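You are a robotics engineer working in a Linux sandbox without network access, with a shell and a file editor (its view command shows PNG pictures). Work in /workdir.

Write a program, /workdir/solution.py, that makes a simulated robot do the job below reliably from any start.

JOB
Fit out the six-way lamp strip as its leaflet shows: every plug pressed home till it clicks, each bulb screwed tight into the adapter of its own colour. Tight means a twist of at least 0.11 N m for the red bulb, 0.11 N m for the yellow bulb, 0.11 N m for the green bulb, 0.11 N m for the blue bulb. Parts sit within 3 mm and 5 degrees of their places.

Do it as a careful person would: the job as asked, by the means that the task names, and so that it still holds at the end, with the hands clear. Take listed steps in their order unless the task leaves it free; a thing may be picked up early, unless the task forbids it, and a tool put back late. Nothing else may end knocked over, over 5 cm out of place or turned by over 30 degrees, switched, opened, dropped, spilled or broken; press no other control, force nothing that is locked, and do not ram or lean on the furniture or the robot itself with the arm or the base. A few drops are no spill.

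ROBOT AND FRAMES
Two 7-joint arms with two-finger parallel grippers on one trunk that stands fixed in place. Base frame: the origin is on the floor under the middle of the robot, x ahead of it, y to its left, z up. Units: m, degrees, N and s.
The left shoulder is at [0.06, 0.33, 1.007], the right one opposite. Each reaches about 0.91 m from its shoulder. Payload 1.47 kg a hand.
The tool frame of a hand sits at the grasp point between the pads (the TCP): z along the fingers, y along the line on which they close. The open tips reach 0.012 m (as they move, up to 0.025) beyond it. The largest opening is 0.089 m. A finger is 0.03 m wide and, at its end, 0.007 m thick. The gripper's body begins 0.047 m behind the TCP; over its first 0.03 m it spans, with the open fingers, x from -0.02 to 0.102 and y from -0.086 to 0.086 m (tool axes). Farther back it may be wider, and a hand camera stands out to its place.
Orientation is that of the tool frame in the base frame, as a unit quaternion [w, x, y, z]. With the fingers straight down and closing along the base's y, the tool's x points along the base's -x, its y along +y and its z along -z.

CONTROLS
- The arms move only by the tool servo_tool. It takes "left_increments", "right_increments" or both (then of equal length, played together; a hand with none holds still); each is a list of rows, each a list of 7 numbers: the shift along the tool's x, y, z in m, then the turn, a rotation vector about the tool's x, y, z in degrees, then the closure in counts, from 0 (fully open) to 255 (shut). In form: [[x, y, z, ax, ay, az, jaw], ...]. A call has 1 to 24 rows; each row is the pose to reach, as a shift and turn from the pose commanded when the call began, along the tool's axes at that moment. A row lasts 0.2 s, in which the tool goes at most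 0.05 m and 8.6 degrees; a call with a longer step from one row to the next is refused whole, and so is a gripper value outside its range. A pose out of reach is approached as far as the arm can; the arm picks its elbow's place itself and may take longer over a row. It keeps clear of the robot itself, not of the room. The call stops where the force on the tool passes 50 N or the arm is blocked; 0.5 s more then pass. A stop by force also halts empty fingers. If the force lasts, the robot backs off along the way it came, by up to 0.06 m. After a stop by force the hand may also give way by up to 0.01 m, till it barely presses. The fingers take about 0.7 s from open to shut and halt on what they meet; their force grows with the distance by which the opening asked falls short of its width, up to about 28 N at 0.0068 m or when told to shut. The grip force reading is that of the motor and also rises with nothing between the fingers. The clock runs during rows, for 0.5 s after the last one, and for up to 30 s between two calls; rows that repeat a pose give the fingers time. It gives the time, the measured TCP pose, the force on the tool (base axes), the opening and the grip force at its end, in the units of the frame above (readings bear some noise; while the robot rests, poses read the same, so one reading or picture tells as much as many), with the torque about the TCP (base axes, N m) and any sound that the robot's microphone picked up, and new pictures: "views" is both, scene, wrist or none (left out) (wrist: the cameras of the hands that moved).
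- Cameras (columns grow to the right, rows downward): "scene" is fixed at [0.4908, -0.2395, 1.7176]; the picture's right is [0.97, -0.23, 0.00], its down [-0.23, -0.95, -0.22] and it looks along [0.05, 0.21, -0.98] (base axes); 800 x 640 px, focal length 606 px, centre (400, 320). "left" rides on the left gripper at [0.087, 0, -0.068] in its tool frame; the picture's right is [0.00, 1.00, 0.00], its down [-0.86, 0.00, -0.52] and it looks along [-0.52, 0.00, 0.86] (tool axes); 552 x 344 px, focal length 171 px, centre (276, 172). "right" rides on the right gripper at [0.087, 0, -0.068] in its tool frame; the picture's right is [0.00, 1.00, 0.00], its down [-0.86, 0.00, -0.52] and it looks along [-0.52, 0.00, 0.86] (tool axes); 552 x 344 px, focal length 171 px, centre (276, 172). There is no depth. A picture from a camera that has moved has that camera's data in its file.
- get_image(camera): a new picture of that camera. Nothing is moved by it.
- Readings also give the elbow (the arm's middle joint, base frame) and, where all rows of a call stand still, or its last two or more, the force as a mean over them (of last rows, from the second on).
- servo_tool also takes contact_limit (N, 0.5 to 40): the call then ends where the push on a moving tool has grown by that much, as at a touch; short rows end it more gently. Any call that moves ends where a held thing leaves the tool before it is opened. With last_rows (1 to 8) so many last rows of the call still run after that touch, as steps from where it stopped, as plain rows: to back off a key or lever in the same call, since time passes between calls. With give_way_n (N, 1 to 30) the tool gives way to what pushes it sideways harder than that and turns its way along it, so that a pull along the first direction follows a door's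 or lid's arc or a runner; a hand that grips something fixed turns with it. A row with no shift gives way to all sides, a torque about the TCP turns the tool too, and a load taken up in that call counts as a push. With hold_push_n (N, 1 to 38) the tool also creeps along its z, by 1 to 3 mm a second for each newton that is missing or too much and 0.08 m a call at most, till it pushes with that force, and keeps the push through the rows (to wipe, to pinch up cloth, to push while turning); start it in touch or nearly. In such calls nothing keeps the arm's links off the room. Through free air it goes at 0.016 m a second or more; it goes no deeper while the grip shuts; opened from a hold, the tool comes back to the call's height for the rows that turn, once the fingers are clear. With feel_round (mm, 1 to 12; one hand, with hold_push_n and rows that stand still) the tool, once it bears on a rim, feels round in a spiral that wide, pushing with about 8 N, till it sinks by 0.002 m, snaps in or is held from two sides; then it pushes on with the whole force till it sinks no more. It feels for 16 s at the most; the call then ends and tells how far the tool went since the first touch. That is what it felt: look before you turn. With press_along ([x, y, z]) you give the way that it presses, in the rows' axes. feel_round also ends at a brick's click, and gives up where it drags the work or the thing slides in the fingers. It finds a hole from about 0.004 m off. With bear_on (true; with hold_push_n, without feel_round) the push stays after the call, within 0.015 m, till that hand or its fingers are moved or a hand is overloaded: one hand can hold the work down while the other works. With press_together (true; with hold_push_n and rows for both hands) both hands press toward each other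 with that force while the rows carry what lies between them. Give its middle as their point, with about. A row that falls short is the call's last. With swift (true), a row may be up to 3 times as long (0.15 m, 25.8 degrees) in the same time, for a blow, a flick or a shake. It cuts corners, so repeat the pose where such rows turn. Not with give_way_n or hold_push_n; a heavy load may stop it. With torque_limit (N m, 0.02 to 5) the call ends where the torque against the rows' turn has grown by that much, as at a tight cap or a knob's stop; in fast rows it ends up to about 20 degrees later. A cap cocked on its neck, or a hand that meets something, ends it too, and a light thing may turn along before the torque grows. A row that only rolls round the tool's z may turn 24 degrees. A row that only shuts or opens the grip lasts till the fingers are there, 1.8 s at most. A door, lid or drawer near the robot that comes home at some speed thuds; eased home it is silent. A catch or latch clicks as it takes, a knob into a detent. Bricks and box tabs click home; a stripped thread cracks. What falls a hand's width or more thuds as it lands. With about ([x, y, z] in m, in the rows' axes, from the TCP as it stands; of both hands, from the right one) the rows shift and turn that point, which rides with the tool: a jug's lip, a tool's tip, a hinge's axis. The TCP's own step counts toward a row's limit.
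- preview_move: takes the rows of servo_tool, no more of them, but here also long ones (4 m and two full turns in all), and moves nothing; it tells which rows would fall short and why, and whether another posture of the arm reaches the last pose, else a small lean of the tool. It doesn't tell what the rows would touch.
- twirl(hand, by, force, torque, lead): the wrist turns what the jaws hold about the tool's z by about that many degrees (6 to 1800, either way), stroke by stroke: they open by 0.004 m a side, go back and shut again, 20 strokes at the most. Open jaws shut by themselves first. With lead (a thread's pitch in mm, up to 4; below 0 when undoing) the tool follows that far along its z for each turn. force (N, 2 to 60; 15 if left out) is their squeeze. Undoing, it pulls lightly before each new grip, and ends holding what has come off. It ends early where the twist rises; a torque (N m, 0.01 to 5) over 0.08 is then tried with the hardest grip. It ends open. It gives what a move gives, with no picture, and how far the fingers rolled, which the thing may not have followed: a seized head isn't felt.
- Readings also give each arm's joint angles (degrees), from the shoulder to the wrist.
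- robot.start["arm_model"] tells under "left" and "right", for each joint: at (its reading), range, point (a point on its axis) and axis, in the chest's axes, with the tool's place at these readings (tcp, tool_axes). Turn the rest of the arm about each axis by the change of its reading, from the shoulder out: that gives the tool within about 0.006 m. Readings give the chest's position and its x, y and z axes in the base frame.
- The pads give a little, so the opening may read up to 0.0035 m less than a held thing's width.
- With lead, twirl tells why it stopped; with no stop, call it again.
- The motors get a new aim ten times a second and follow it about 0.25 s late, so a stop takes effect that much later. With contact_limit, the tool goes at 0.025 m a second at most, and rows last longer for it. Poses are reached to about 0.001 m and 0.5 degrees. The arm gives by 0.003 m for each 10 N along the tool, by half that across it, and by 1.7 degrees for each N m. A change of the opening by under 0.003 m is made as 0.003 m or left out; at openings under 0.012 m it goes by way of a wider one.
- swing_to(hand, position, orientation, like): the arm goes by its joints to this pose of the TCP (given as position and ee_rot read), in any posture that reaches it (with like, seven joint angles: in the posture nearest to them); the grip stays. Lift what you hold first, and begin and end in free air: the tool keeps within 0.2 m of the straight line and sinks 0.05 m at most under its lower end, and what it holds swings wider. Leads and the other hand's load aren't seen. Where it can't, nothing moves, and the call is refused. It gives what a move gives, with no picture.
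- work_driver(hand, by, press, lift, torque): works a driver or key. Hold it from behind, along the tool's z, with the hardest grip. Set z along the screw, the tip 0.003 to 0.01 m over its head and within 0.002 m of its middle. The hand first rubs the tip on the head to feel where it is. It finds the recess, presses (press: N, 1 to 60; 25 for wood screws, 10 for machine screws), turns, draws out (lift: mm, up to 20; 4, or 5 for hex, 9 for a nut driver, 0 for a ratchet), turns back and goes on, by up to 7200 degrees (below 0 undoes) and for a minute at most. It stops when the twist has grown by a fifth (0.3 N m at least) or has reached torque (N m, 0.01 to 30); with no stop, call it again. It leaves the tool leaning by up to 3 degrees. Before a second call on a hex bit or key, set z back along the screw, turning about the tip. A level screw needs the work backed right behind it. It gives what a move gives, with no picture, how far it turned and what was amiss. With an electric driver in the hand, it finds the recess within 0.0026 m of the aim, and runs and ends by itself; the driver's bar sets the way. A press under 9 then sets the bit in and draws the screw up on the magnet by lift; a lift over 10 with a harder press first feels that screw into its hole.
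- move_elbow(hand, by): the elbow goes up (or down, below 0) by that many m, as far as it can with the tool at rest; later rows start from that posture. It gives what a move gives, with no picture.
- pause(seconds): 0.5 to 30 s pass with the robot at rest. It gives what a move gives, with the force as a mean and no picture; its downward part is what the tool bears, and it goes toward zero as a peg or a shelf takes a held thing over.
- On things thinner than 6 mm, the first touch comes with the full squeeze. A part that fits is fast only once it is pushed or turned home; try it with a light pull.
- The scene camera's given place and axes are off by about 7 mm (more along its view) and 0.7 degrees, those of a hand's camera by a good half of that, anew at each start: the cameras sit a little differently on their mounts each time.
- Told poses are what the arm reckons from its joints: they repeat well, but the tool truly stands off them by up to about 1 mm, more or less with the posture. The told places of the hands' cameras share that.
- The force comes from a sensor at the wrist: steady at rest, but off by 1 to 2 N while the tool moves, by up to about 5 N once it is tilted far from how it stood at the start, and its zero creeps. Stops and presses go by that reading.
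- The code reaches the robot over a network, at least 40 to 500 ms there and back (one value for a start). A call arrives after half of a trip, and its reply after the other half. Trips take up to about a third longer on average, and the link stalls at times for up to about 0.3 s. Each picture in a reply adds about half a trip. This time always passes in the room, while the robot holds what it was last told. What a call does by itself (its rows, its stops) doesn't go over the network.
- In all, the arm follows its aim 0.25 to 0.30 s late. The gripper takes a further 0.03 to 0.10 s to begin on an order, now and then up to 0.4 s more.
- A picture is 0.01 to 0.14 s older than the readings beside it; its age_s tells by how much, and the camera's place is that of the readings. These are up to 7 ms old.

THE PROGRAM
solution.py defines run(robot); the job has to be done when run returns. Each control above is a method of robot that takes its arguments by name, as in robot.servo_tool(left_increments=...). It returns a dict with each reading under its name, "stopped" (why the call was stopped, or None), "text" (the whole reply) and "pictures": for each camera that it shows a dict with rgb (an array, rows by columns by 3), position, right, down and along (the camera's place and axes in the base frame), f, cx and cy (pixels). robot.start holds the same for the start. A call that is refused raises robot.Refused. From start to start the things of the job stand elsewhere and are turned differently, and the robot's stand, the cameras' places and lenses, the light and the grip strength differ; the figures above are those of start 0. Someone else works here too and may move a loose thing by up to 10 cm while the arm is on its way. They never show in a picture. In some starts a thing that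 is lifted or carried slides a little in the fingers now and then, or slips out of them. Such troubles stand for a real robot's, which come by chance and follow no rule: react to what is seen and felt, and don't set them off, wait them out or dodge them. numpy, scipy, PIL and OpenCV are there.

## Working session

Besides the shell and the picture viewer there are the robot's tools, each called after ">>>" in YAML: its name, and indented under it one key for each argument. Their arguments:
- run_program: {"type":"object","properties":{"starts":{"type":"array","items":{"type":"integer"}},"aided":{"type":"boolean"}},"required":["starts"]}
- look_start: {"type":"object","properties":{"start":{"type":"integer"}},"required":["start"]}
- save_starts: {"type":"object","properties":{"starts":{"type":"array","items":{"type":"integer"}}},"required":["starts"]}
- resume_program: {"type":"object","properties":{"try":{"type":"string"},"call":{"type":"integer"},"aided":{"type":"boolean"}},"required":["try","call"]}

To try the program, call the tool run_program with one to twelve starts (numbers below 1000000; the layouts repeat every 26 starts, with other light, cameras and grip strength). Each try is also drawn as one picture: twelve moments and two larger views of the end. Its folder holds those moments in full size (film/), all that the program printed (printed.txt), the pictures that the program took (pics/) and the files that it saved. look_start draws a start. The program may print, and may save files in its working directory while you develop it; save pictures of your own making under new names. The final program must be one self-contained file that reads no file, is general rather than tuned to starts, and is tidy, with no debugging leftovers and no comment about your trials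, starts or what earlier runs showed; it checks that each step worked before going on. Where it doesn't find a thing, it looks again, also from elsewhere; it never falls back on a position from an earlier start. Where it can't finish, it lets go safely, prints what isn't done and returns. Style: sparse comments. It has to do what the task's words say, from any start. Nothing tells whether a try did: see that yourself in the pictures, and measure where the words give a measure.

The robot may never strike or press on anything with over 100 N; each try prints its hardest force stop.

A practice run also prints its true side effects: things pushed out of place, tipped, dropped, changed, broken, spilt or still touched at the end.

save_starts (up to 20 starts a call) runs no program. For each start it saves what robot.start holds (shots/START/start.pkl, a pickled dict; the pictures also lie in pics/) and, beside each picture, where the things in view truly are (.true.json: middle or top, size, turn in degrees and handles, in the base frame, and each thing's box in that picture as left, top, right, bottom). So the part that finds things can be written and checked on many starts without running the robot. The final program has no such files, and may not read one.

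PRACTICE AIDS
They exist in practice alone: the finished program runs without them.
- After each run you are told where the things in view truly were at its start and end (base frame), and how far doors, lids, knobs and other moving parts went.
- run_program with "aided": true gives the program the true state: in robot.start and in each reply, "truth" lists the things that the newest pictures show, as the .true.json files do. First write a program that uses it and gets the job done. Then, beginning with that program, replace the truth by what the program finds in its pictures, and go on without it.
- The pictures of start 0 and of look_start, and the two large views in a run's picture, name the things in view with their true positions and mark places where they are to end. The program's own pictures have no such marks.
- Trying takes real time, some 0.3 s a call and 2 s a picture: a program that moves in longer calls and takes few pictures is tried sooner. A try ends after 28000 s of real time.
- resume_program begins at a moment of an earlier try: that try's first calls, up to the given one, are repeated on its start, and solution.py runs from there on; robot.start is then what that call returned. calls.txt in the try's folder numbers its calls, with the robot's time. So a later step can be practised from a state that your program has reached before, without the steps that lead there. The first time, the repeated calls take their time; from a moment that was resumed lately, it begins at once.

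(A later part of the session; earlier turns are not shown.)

```bash
cd /workdir && cat src/h_cell.py src/i_handling.py src/j_job.py
```

```text
# ---------------------------------------------------------------- looking and moving about

DOWN = np.diag([-1.0, 1, -1])


class Cell:
    """The robot, and what it knows of the bench and the parts."""

    def __init__(self, robot, parts):
        self.robot, self.parts = robot, parts
        self.readings = dict(robot.start)
        self.hands = [Hand(robot, name, self.readings) for name in ("left", "right")]
        self.mounts = {camera: np.zeros(6) for camera in ("left", "right", "scene")}
        self.bench, self.fitted = None, []
        self.views, self.gauge_views = [], []
        self.random = np.random.default_rng(0)

    def others(self, part=None):
        return [p for p in self.parts if p.pose and p is not part]

    def scenery(self, part=None):
        return self.bench.fixtures() + self.others(part)

    def obstacles(self, part=None):
        columns = [Box(Pose(hand.chain.shoulder), np.array([-0.07, -0.07, -0.27]), np.array([0.07, 0.07, -0.08]))
                   for hand in self.hands]
        if not self.bench:
            return columns
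        pins = [box for p in self.others(part) if not p.upright for box in p.pin_boxes()]
        return self.scenery(part) + pins + self.bench.surroundings() + columns

    def go(self, hand, posture):
        for other in self.hands:
            if other is not hand and not other.parked and self.bench:
                self.park(other)
        body = Body(hand.gap, hand.load)
        route = hand.chain.route(hand.q, posture, body, self.obstacles(), keep_low=bool(hand.load))
        if route is None:
            raise Setback("no clear way for the arm")
        for hop in route:
            if not hand.swing(hop):
                raise Setback("the arm did not get through")

    def go_to_any(self, hand, poses, costs=0.0, then=None):
        poses = list(poses)
        q, cost = hand.chain.postures([(pose, pose) for pose in poses], hand.q, self.obstacles())
        cost += effort(hand.q, q) + np.reshape(costs, (-1, 1)) + (0 if then is None else effort(q, then))
        for k in np.argsort(cost, axis=None)[:5]:
            if np.isfinite(cost.flat[k]):
                try:
                    return self.go(hand, q.reshape(-1, 7)[k])
                except Setback:
                    continue
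        raise Setback("out of the arm's reach")

    def park(self, hand):
        if not hand.parked:
            side = np.sign(hand.chain.shoulder[1])
            spot = hand.chain.shoulder + 0.33 * heading(88 * side) + 0.09 * EZ
            hand.parked = True
            self.go_to_any(hand, [Pose(spot, turn(EZ, 88 * side + by) @ DOWN) for by in range(-120, 121, 60)])
            hand.parked = True

    def aim_camera(self, hand, target, spots, then=None):
        """Bring the hand's camera to one of the spots, with the target in view above the fingers."""
        sight = hand.lens.R @ unit([0, -0.25, 1])
        held = along(hand.lens.p, sight).inverse()
        poses = [along(spot, target - spot) @ level(0, 0, 0, roll) @ held for spot in spots for roll in range(0, 360, 30)]
        room = Body(hand.gap).room([p.p for p in poses], [p.R for p in poses], self.obstacles(), 0.02)
        clear = np.flatnonzero(room > 0.012)
        if not len(clear):
            raise Setback("no room for the camera")
        self.go_to_any(hand, [poses[k] for k in clear], 0.25 * (clear // 12), then)

    def look(self, hand):
        view = hand.look(self.mounts[hand.name])
        held = [hand.load.moved(view.tool @ hand.load.pose)] if hand.load else []
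        fit_bench([view], self.bench, self.mounts, self.others() + held, reaches=(4, 3, 2, 1.5, 1.5), free="arm")
        if view.matches < 15:
            view.place(self.mounts[hand.name])
        self.views = self.views[-3:] + [view]
        return view

    def overview(self):
        for hand in self.hands:
            self.park(hand)
        return View(self.robot.get_image(camera="scene")["pictures"]["scene"], "scene", self.mounts["scene"])

    def set_up(self):
        for hand in self.hands:
            hand.jaw = 0.0
            hand.rise(max(hand.chain.shoulder[2] + 0.08 - hand.pose.p[2], 0))
        for _ in range(3):
            scene = self.overview()
            bench = find_bench(scene)
            if bench:
                break
        else:
            raise Setback("the rack and the strip are not in sight")
        self.bench, self.gauge_views = bench, [scene]
        self.gauge(min(self.hands, key=lambda hand: np.linalg.norm(hand.chain.shoulder - bench.rack.p)))
        self.recognise(self.gauge_views, self.parts)

    def gauge(self, hand):
        """Fit the bench and the cameras' mounts to pictures of the bench between the wide open fingers."""
        if any(view.camera == hand.name for view in self.gauge_views):
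            return
        hand.set_gap(FULL_GAP)
        views = []
        for x in sorted((-0.1, 0.1), key=lambda x: np.linalg.norm(self.bench.rack.at([x, 0, 0]) - hand.pose.p)):
            target = self.bench.rack.at([x, 0.07, 0])
            inward = unit((hand.chain.shoulder - target) * [1, 1, 0])
            self.aim_camera(hand, target, [target + 0.24 * EZ + back * inward for back in (0.02, 0.08, 0.14)])
            views.append(hand.look(self.mounts[hand.name]))
        starts, fits = [self.bench], []
        if len(self.gauge_views) == 1:
            ray = unit(self.gauge_views[0].pose.p - self.bench.rack.p)
            starts = [Bench(self.bench.rack.shifted(by * ray), self.bench.strip.shifted(by * ray))
                      for by in (0, -0.015, 0.015, -0.03, 0.03)]
        for start in starts:
            fit = fit_bench(views, start, self.mounts, self.others(), reaches=(9, 7, 5, 3, 2, 1.5))
            fits.append((sum(view.matches for view in views), fit))
        matches, (bench, mounts) = max(fits, key=lambda f: f[0])
        if matches < 100:
            raise Setback("the hand's camera does not make out the bench")
        self.gauge_views += views
        fit_bench(self.gauge_views[:1], bench, mounts, free="mounts", reaches=(14, 10, 7, 5, 3, 2))
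        self.bench, self.mounts = fit_bench(self.gauge_views, bench, mounts, self.others(), reaches=(14, 9, 6, 4, 3, 2, 1.5, 1.5))
        self.views = views

    def sites(self, part):
        """Where a part can stand."""
        rack, strip = self.bench.rack, self.bench.strip
        if part.shape.pins:
            return ([rack @ Pose(p) for p in (*HOLES, *SLOTS)]
                    + [strip @ level(*(p - depth * EZ), SOCKET_TURN) for p in SOCKETS for depth in (-0.002, SOCKET_DEPTH)])
        return ([rack @ Pose(p - BULB_SINK * EZ) for p in HOLES]
                + [p.pose @ Pose(BULB_SEAT * EZ) for p in self.fitted if p.kind == "adapter"])

    def recognise(self, views, wanted):
        """Place the wanted parts by these pictures, the surest first, no two in one spot."""
        settled = [p for p in self.others() if p not in wanted]
        solids, options = self.bench.fixtures() + settled, {}
        for part in wanted:
            if part.name not in options:
                found = [c for view in views for c in candidates(view, part, self.bench, settled, self.sites(part))[:4]]
                options[part.name] = found if len(views) == 1 else [refine(views, c, solids) for c in found]
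        before = {part: part.pose for part in wanted}
        for part in wanted:
            part.pose = None
        for found in sorted((c for found in options.values() for c in found), key=lambda c: -c.score):
            free = [p for p in wanted if p.name == found.name and not p.pose]
            if free and found.score > 0.45 and all(np.linalg.norm(p.centre - found.centre) > 0.033 for p in self.others()):
                part = min(free, key=lambda p: np.linalg.norm(before[p].p - found.pose.p) if before[p] else 1)
                old, part.pose = before[part], found.pose
                if old and np.linalg.norm(old.p - found.pose.p) < 0.006 and old.z @ found.pose.z > 0.98:
                    part.pose = along(found.pose.p, found.pose.z, old.R[:, 0])

    def survey(self):
        """Find all loose parts anew: from above, and those still missing with the hands' cameras."""
        self.views = []
        self.recognise([self.overview()], [p for p in self.parts if p not in self.fitted])
        for x, y in ((-0.18, 0.0), (0.18, 0.0), (0.15, 0.2), (-0.15, 0.2)):
            missing = [p for p in self.parts if not p.pose]
            target = self.bench.rack.at([x, y, 0])
            hand = min(self.hands, key=lambda hand: np.linalg.norm(hand.chain.shoulder - target))
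            if missing:
                self.gauge(hand)
                inward = unit((hand.chain.shoulder - target) * [1, 1, 0])
                self.aim_camera(hand, target, [target + 0.24 * EZ + back * inward for back in (0.02, 0.08, 0.14)])
                self.recognise([self.look(hand)], missing)

    def review(self, part):
        """Refit the part and its neighbours to the latest pictures; raise if one of them has gone."""
        for p in self.others():
            if p in self.fitted or np.linalg.norm(p.centre - part.centre) > 0.15:
                continue
            solids = self.scenery(p)
            if in_sight(self.views[-1], p, solids) > (0.4 if p is part else 0.8):
                found = refine(self.views, p, solids)
                if likeness(self.views[-1], found)[0] < 0.15:
                    raise Setback(f"the {p.name} is not where it was")
                p.pose = found.pose

    def inspect(self, hand, part, then):
        """Look closely at a lying part from both sides, which also shows how its pins are turned."""
        target = part.pose.at((0.015 if part.shape.pins else 0.04) * EZ)
        side, footward = unit(np.cross(EZ, part.pose.z)), -unit(part.pose.z * [1, 1, 0])
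        inward = unit((hand.chain.shoulder - target) * [1, 1, 0])
        self.views = []
        for sign in sorted((-1, 1), key=lambda s: -s * side @ (hand.pose.p - target)):
            ways = [EZ + 0.35 * sign * side + 0.35 * part.shape.pins * footward + lean * inward for lean in (0, 0.3, 0.6)]
            spots = [target + far * unit(way) for way in ways for far in (0.14, 0.18)]
            self.aim_camera(hand, target, sorted(spots, key=lambda s: self.hidden(s, part)), then)
            self.look(hand)
        self.review(part)
        if part.shape.pins:
            part.pose = pin_turn(self.views, part, self.scenery(part))[0]

    def hidden(self, eye, part):
        line = np.linspace(part.pose.at(part.shape.foot / 2 * EZ), eye, 20)
        return clearance(line, 0, self.scenery(part), 0.005) < 0.002
# ---------------------------------------------------------------- handling

def hole_goal(cell, part, slants=SIDE_SLANTS):
    sites = [cell.bench.rack @ Pose(p - (0 if part.shape.pins else BULB_SINK) * EZ) for p in HOLES]
    free = [s for s in sites if clearance(s.p + np.outer([0.02, 0.045], EZ), 0.026, cell.others(part), 0.01) > 0]
    return Goal(free, slants, entry=0.03)


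def rest_goal(cell, part):
    """Places to lay a part down along the middle of the rack."""
    sites = [laid(part, cell.bench.rack.at([x, 0, part.shape.radius]), bearing(cell.bench.rack.R[:, 0]) + yaw)
             for x in (-0.14, -0.07, 0, 0.07, 0.14) for yaw in (0, 180)]
    axis = np.outer([-0.015, 0.02, 0.055], EZ)
    return Goal([s.pose for s in sites if clearance(s.pose.at(axis), 0.032, cell.others(part), 0.01) > 0],
                ANY_SLANTS, entry=0.025)


def plan_for(cell, part, goal, hands=None):
    return plan_move(part, goal, hands or cell.hands, cell.obstacles(part), lambda: cell.random.uniform(0, part.tries))


def pick(cell, plan):
    hand, part = plan.hand, plan.part
    planned = part.moved(part.pose)
    hand.set_gap(plan.opening)
    cell.go(hand, plan.posture)
    view = cell.look(hand)
    cell.review(part)
    swivel = Rotation.align_vectors([part.pose.z], [planned.pose.z])[0].as_matrix()
    tool = Pose(part.centre + swivel @ (plan.tool.p - planned.centre), swivel @ plan.tool.R)
    if np.linalg.norm(tool.p - plan.tool.p) > 0.012:
        raise Setback(f"the {part.name} has moved")
    aim = view.drift.inverse() @ tool
    hand.follow([aim @ Pose(-back * EZ) for back in np.linspace(APPROACH - 0.004, 0, 11)] + [aim], contact_limit=6)
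    if np.linalg.norm(hand.pose.p - aim.p) < 0.004:
        hand.set_gap(0)
    if hand.jaw < 255 or not holding(hand, part):
        hand.set_gap(plan.opening)
        hand.move(hand.aim @ Pose(-APPROACH * EZ), 0.01)
        raise Setback(f"the fingers did not get hold of the {part.name}")
    hand.load = part.moved(centred(part, (view.drift @ hand.pose).inverse() @ part.pose))
    part.pose, cell.views = None, []
    if not hand.rise(LIFT) or not holding(hand, part):
        raise Setback(f"the {part.name} slipped from the fingers")


def holding(hand, part):
    return -0.006 < hand.gap - 2 * part.shape.radius < 0.003


def centred(part, pose):
    """The pose in the tool frame once the jaws have drawn the part to their middle."""
    centre = pose.at(part.shape.grip * EZ) * [1, 0, 1]
    axis = unit(centre - pose.p if part.kind == "bulb" else pose.z * [1, 0, 1])
    return along(centre - part.shape.grip * axis, axis, pose.R[:, 0])


def check_load(cell, hand):
    """Measure how the part sits in the hand. Gives the view."""
    view, load = cell.look(hand), hand.load
    tool = view.drift @ view.tool
    wobble = 0.03 if load.kind == "bulb" else 0.004
    seen = fit_part([view], load.moved(tool @ load.pose), [0.004, 0.0003, 0.004, wobble, 0.05, wobble],
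                    reaches=(9, 6, 4, 3, 2, 1.5), axes=tool.R)
    if not holding(hand, load):
        raise Setback(f"the {load.name} slipped from the fingers")
    if seen.score > 0.35:
        load.pose = tool.inverse() @ seen.pose
    return view


def carry(cell, hand, goal):
    """Bring the load above one of the goal's sites. Gives its pose at the site, and the arm's drift there."""
    check_load(cell, hand)
    solids = cell.obstacles()
    seats = [s for s in goal.seats(hand.load, hand.load.pose, solids) if not goal.keyed or s[3] % 180 == 0]
    seats = within_reach(hand, seats, 30)
    if seats:
        q, cost = hand.chain.postures([goal.station(*s[1:3]) for s in seats], hand.q, solids)
        cost += effort(hand.q, q) + np.array([[s[0] + np.linalg.norm(s[1].p - hand.pose.p)] for s in seats])
        for i, k in zip(*np.unravel_index(np.argsort(cost, axis=None)[:4], cost.shape)):
            if np.isfinite(cost[i, k]) and hand.chain.route(hand.q, q[i, k], Body(hand.gap, hand.load), solids, True) is not None:
                cell.go(hand, q[i, k])
                return seats[i][2], check_load(cell, hand).drift
    raise Setback(f"no way to bring the {hand.load.name} to its place")


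def lower(hand, seat, gently_at, last=-0.004):
    """Go down to the seat until something is felt, slowly near the given heights. Gives the height left."""
    height, poses = (hand.aim.p - seat.p)[2], []
    while height > last and len(poses) < 24:
        above = min([height - h - 0.0035 for h in gently_at if h - 0.004 < height] + [1])
        height -= np.clip(above, 0.0012, 0.005)
        poses.append(seat.shifted(height * EZ))
    hand.follow(poses, contact_limit=3)
    return (hand.pose.p - seat.p)[2]


def let_go(cell, hand, pose):
    part = next(p for p in cell.parts if p.name == hand.load.name and not p.pose)
    hand.set_gap(2 * part.shape.radius + 0.007)
    part.pose, hand.load, cell.views = pose, None, []
    hand.rise(part.shape.top - part.shape.grip + 0.028)


def lay_down(cell, hand, goal):
    pose, drift = carry(cell, hand, goal)
    lower(hand, drift.inverse() @ pose @ hand.load.pose.inverse(), [0], -0.006)
    let_go(cell, hand, pose)


def feel_in(hand, seat, rim, probes):
    """Lower the load's foot past a rim, trying beside the seat if it is caught. Gives the shift that worked."""
    for shift in probes:
        if lower(hand, seat.shifted(shift), [rim, 0]) < rim - 0.007:
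            return shift
        hand.move(hand.aim.shifted(0.004 * EZ))
    raise Setback(f"the {hand.load.name} does not go in")


def stand_up(cell, hand, goal):
    pose, drift = carry(cell, hand, goal)
    seat = drift.inverse() @ pose @ hand.load.pose.inverse()
    if hand.load.shape.pins:
        probes = [(0, 0), (2.3, 0), (-2.3, 0), (4.6, 0), (-4.6, 0), (1, 5), (-1, -5), (-1.5, 5), (1.5, -5)]
        feel_in(hand, seat, PIN_LENGTH, np.c_[probes, np.zeros(len(probes))] * MM @ pose.R.T)
    else:
        out = bearing(seat.z)
        feel_in(hand, seat, BULB_SINK, [0 * EZ] + [r * MM * heading(out + a) for r in (2.5, 5) for a in (0, 180, 90, 270)])
    let_go(cell, hand, pose)


def plug_in(cell, hand, goal):
    pose, drift = carry(cell, hand, goal)
    home, load = drift.inverse() @ pose, hand.load
    press = {"press_along": (-load.pose.z).tolist()}

    def height():
        return (hand.pose @ load.pose).p[2] - home.p[2]

    for shift, span in ((0, 16), (1.8, 30), (-1.8, 30)):
        seat = home @ level(shift * MM, 0, 0, span) @ load.pose.inverse()
        hand.move(seat.shifted((PIN_LENGTH + 0.004) * EZ))
        floor = lower(hand, seat, [PIN_LENGTH, PIN_LENGTH - 0.004], PIN_LENGTH - 0.007)
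        if floor > PIN_LENGTH - 0.0035:
            hand.twist(np.linspace(0, 2 * span, min(span + 2, 24)), hold_push_n=5, torque_limit=0.06, give_way_n=2, **press)
            if height() > floor - 0.003 and hand.readings["stopped"]:
                hand.twist([0, 0], hold_push_n=7, feel_round=3, **press)
        if height() < max(floor - 0.003, PIN_LENGTH - 0.0035):
            break
        hand.rise(0.003)
    else:
        load.pose = load.pose @ level(0, 0, 0, 60)
        raise Setback(f"the pins of the {load.name} do not find their holes")
    for force in (26, 34):
        hand.twist([0] * 8, hold_push_n=force, give_way_n=3, **press)
        if hand.heard("snap"):
            break
    clicked = hand.heard("snap")
    let_go(cell, hand, pose)
    return clicked
# ---------------------------------------------------------------- the job

# The leaflet's steps: kind, colour and the sockets (from the left) that the part may go in.
LEAFLET = [[("night light", "lilac", (1, 4))] * 2,
           [("adapter", "red", (0,)), ("adapter", "yellow", (2,)), ("adapter", "green", (3,)), ("adapter", "blue", (5,))],
           [("bulb", "red", (0,))], [("bulb", "yellow", (2,))], [("bulb", "green", (3,))], [("bulb", "blue", (5,))]]
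MOST_SETBACKS = 6


def socket_goal(cell, part):
    homes = [cell.bench.strip @ level(*(SOCKETS[k] - SOCKET_DEPTH * EZ), SOCKET_TURN) for k in part.sockets]
    free = [h for h in homes if all(np.linalg.norm(h.p - p.pose.p) > 0.02 for p in cell.fitted)]
    return Goal(free, TOP_SLANTS, entry=0.042, keyed=True, sweep=30)


def next_move(cell, parts):
    """The plan and the action that bring one of the parts on."""
    for part in parts:
        if part.upright and (plan := plan_for(cell, part, socket_goal(cell, part))):
            return plan, plug_in
    for goal, action in ((hole_goal, stand_up), (rest_goal, lay_down)):
        plans = [plan for part in parts if not part.upright and (plan := plan_for(cell, part, goal(cell, part)))]
        if plans:
            return min(plans, key=lambda plan: plan.cost), action
    raise Setback("no way to take the part")


def advance(cell, parts):
    plan, action = next_move(cell, parts)
    hand, part = plan.hand, plan.part
    cell.gauge(hand)
    if not part.upright:
        cell.inspect(hand, part, plan.posture)
    plan, action = next_move(cell, [part])
    cell.gauge(plan.hand)
    pick(cell, plan)
    if action(cell, plan.hand, plan.goal):
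        cell.fitted.append(part)


def recover(cell):
    for hand in cell.hands:
        if hand.load and holding(hand, hand.load):
            lay_down(cell, hand, rest_goal(cell, hand.load))
        hand.load = None
    cell.survey()


def kit():
    steps = [[Part(kind, colour) for kind, colour, _ in step] for step in LEAFLET]
    for step, entries in zip(steps, LEAFLET):
        for part, (_, _, sockets) in zip(step, entries):
            part.sockets = sockets
    return steps


def work(cell, steps):
    for step in steps:
        setbacks = 0
        while (pending := [p for p in step if p not in cell.fitted]) and setbacks < MOST_SETBACKS:
            try:
                if not any(p.pose for p in pending):
                    raise Setback("part not found")
                advance(cell, [p for p in pending if p.pose])
            except Setback as setback:
                print(setback)
                setbacks += 1
                recover(cell)


def run(robot):
    steps = kit()
    cell = Cell(robot, sum(steps, []))
    cell.set_up()
    work(cell, steps)
```

```bash
cd /workdir && cat exp/dev.py exp/e7.py build.py
```

```text
import pickle,time,os
np.set_printoptions(precision=1,suppress=True,linewidth=250)
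class Proxy:
    def __init__(s,r,n=0): s.r=r; s.n=n; s.start=r.start; s.Refused=r.Refused; s.t=0; s.truth=None; s.log=open('log.txt','w'); s.pics=open('pics.pkl','wb')
    def __getattr__(s,k):
        def f(**a):
            try: o=getattr(s.r,k)(**a)
            except s.r.Refused as e: say('REFUSED',k,e); raise
            s.n+=1
            if k=='get_image': s.truth=o.get('truth'); s.pic=o['pictures'][a['camera']]; return o
            s.t=o['t']; h=a.get('hand') or [x for x in a if 'incr' in x][0].split('_')[0]
            ex=[l[:170] for l in o['text'].split('\n') if not l.startswith(('t:','left','right','chest'))]
            opt={x:v for x,v in a.items() if x in('contact_limit','hold_push_n','torque_limit','feel_round','swift')}
            print('    ',s.n,o['t'],h[0],k[:5],len(a.get(h+'_increments',[])),*opt.items(),np.array(o[h+'_position'])*1e3,'g',round(o[h+'_finger_gap']*1e3,1),'F',o[h+'_force'],'T',o[h+'_wrist_torque'],np.rint(o[h+'_joint angles']).astype(int) if k=='swing_to' else '',*ex,file=s.log,flush=True)
            return o
        return f
PX=None
def say(*a):
    if PX: print(PX.n,round(PX.t),*a,file=PX.log,flush=True)
def tname(p): return 'dome night light' if p.kind=='night light' else f'{p.colour} bulb'+' adapter'*(p.kind=='adapter')
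def err(p,pose=None):
    pose=pose or p.pose; m=pose.at(EZ*(p.shape.top+p.shape.foot)/2); T=[t for t in (PX.truth or []) if t['name']==tname(p)]
    s=f'{p.name} {m*1e3} tilt {angle_between(pose.z,EZ):.0f}'
    if not T: return s
    t=min(T,key=lambda t:np.linalg.norm(m-t['centre']))
    return s+f' ERR {(m-t["centre"])*1e3} tilt {t["tilt"]} yaw {t["yaw"]} pins {bearing(pose.R[:,0]):.0f}/{np.degrees(np.arcsin(pose.R[2,0])):.0f}'
def hook(owner,name,before=None,after=None):
    f=getattr(owner,name) if owner else globals()[name]
    def g(*a,**k):
        if before: before(*a,**k)
        t=time.process_time()
        try: r=f(*a,**k)
        except Setback as e:
            if not hasattr(e,'told'): e.told=1; say('SETBACK',e)
            raise
        if after: after(r,time.process_time()-t,*a,**k)
        return r
    setattr(owner,name,g) if owner else globals().__setitem__(name,g)
def state(c): return dict(bench=c.bench,mounts=c.mounts,parts=[(p.pose,p.tries,p in c.fitted) for p in c.parts],gauged=[v.camera for v in c.gauge_views],hands=[(h.aim,h.jaw,h.load and (h.load.kind,h.load.colour,h.load.pose),h.parked,h.lens) for h in c.hands])
def plain(x):
    if isinstance(x,Pose): return {'P':(x.p,x.R)}
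    if isinstance(x,Bench): return {'B':(plain(x.rack),plain(x.strip))}
    if isinstance(x,dict): return {k:plain(v) for k,v in x.items()}
    if isinstance(x,(list,tuple)): return [plain(v) for v in x]
    return x
def unplain(x):
    if isinstance(x,dict): return Pose(*x['P']) if 'P' in x else Bench(*map(unplain,x['B'])) if 'B' in x else {k:unplain(v) for k,v in x.items()}
    return [unplain(v) for v in x] if isinstance(x,list) else x
def keep(c,v): pickle.dump(dict(n=PX.n,pic=PX.pic,cam=v.camera,gap=v.gap,truth=PX.truth,state=plain(state(c))),PX.pics); PX.pics.flush()
def checkpoint(c,*a,**k):
    pickle.dump((plain(state(c)),c.readings|{'pictures':{}},[{k:plain(x) for k,x in v.__dict__.items() if k not in('screens','masks')}|{'rgb':v.rgb.astype(np.float16)} for v in c.gauge_views] if not os.path.exists('g%d'%len(c.gauge_views)) else None),open(f'cp{PX.n}.pkl','wb')); open('g%d'%len(c.gauge_views),'a').write(f'{PX.n} '); say('== checkpoint')
def restore(c,folder,n):
    st,rd,gv=pickle.load(open(f'{folder}/cp{n}.pkl','rb')); st=unplain(st)
    gv=gv or pickle.load(open(f'{folder}/cp%s.pkl'%open(f'{folder}/g%d'%len(st['gauged'])).read().split()[0],'rb'))[2]
    c.bench,c.mounts=st['bench'],st['mounts']; c.readings.update(rd)
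    for d in gv:
        v=View.__new__(View); v.__dict__.update(unplain(d)); v.rgb=v.rgb.astype(np.float32); v.masks={}; v.screens=gripper_boxes(v.tool,v.gap) if v.tool else []; c.gauge_views.append(v)
    for p,(pose,tries,f) in zip(c.parts,st['parts']):
        p.pose,p.tries=pose,tries
        if f: c.fitted.append(p)
    for h,(aim,jaw,load,parked,lens) in zip(c.hands,st['hands']): h.aim,h.jaw,h.load,h.parked,h.lens=aim,jaw,load and Part(*load),parked,lens
def slant(pl): z=pl.tool.R.T@pl.part.pose.z; return round(np.degrees(np.arctan2(z[0],-z[2])))
def install():
    hook(Cell,'look',after=lambda v,t,c,h:(keep(c,v),say(' look',v.matches,'drift',(v.drift.at(v.tool.at([0,0,.06]))-v.tool.at([0,0,.06]))*1e3)))
    hook(Cell,'overview',after=lambda v,t,c:keep(c,v))
    hook(Cell,'gauge',after=lambda r,t,c,h:t>.05 and say('gauge',h.name,c.bench.rack.p*1e3,round(bearing(c.bench.rack.R[:,0]),2),c.bench.rack.local(c.bench.strip.p)*1e3,c.mounts[h.name]*1e3,[v.matches for v in c.gauge_views],f'{t:.1f}s'))
    hook(Cell,'recognise',after=lambda r,t,c,v,w:[say('  found',err(p) if p.pose else p.name+' MISSING') for p in w]+[say(f'  {t:.1f}s')])
    hook(Cell,'review',after=lambda r,t,c,p:say(' review',err(p)))
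    hook(Cell,'inspect',after=lambda r,t,c,h,p,q:say(' inspect',err(p)))
    hook(Cell,'go'); hook(Cell,'survey')
    hook(None,'next_move',after=lambda r,t,c,p:say('plan',r[1].__name__,r[0].part.name,r[0].hand.name,'cost %.2f'%r[0].cost,'slant',slant(r[0]),'roll %.0f'%np.degrees(np.arcsin(r[0].tool.R[2,1])),'open %.0f'%(r[0].opening*1e3),f'{t:.1f}s'))
    hook(None,'check_load',after=lambda v,t,c,h:say(' load',h.load.centre*1e3,h.load.pose.z*57.3,err(h.load,v.drift@v.tool@h.load.pose)))
    hook(None,'lower',after=lambda r,t,*a:say(' lower -> %.1f'%(r*1e3)))
    hook(None,'advance',before=checkpoint)
real_run=run
def run(robot):
    global PX
    install()
    if RESUME:
        robot.start['pictures']=pickle.load(open('/workdir/shots/0/start.pkl','rb'))['pictures']
        st,rd,_=pickle.load(open('/workdir/runs/%s/cp%d.pkl'%RESUME,'rb')); robot.start.update({k:v for k,v in rd.items() if k not in robot.start})
        PX=Proxy(robot,RESUME[1]); steps=kit(); cell=Cell(PX,sum(steps,[])); restore(cell,'/workdir/runs/'+RESUME[0],RESUME[1]); ONWARD(cell,steps)
    else:
        PX=Proxy(robot); FROM_START(PX)
RESUME=None; FROM_START=real_run; ONWARD=work
def FROM_START(r):
    steps=kit(); cell=Cell(r,sum(steps,[])); cell.set_up(); checkpoint(cell)
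import glob,sys
parts=sorted(glob.glob('/workdir/src/[a-y]_*.py'))
txt='\n\n'.join(open(p).read().rstrip()+'\n' for p in parts)
open('/workdir/lib.py','w').write(txt)
extra=''.join('\n\n'+open(p).read() for p in sys.argv[1:])
open('/workdir/solution.py','w').write(txt+extra)
```

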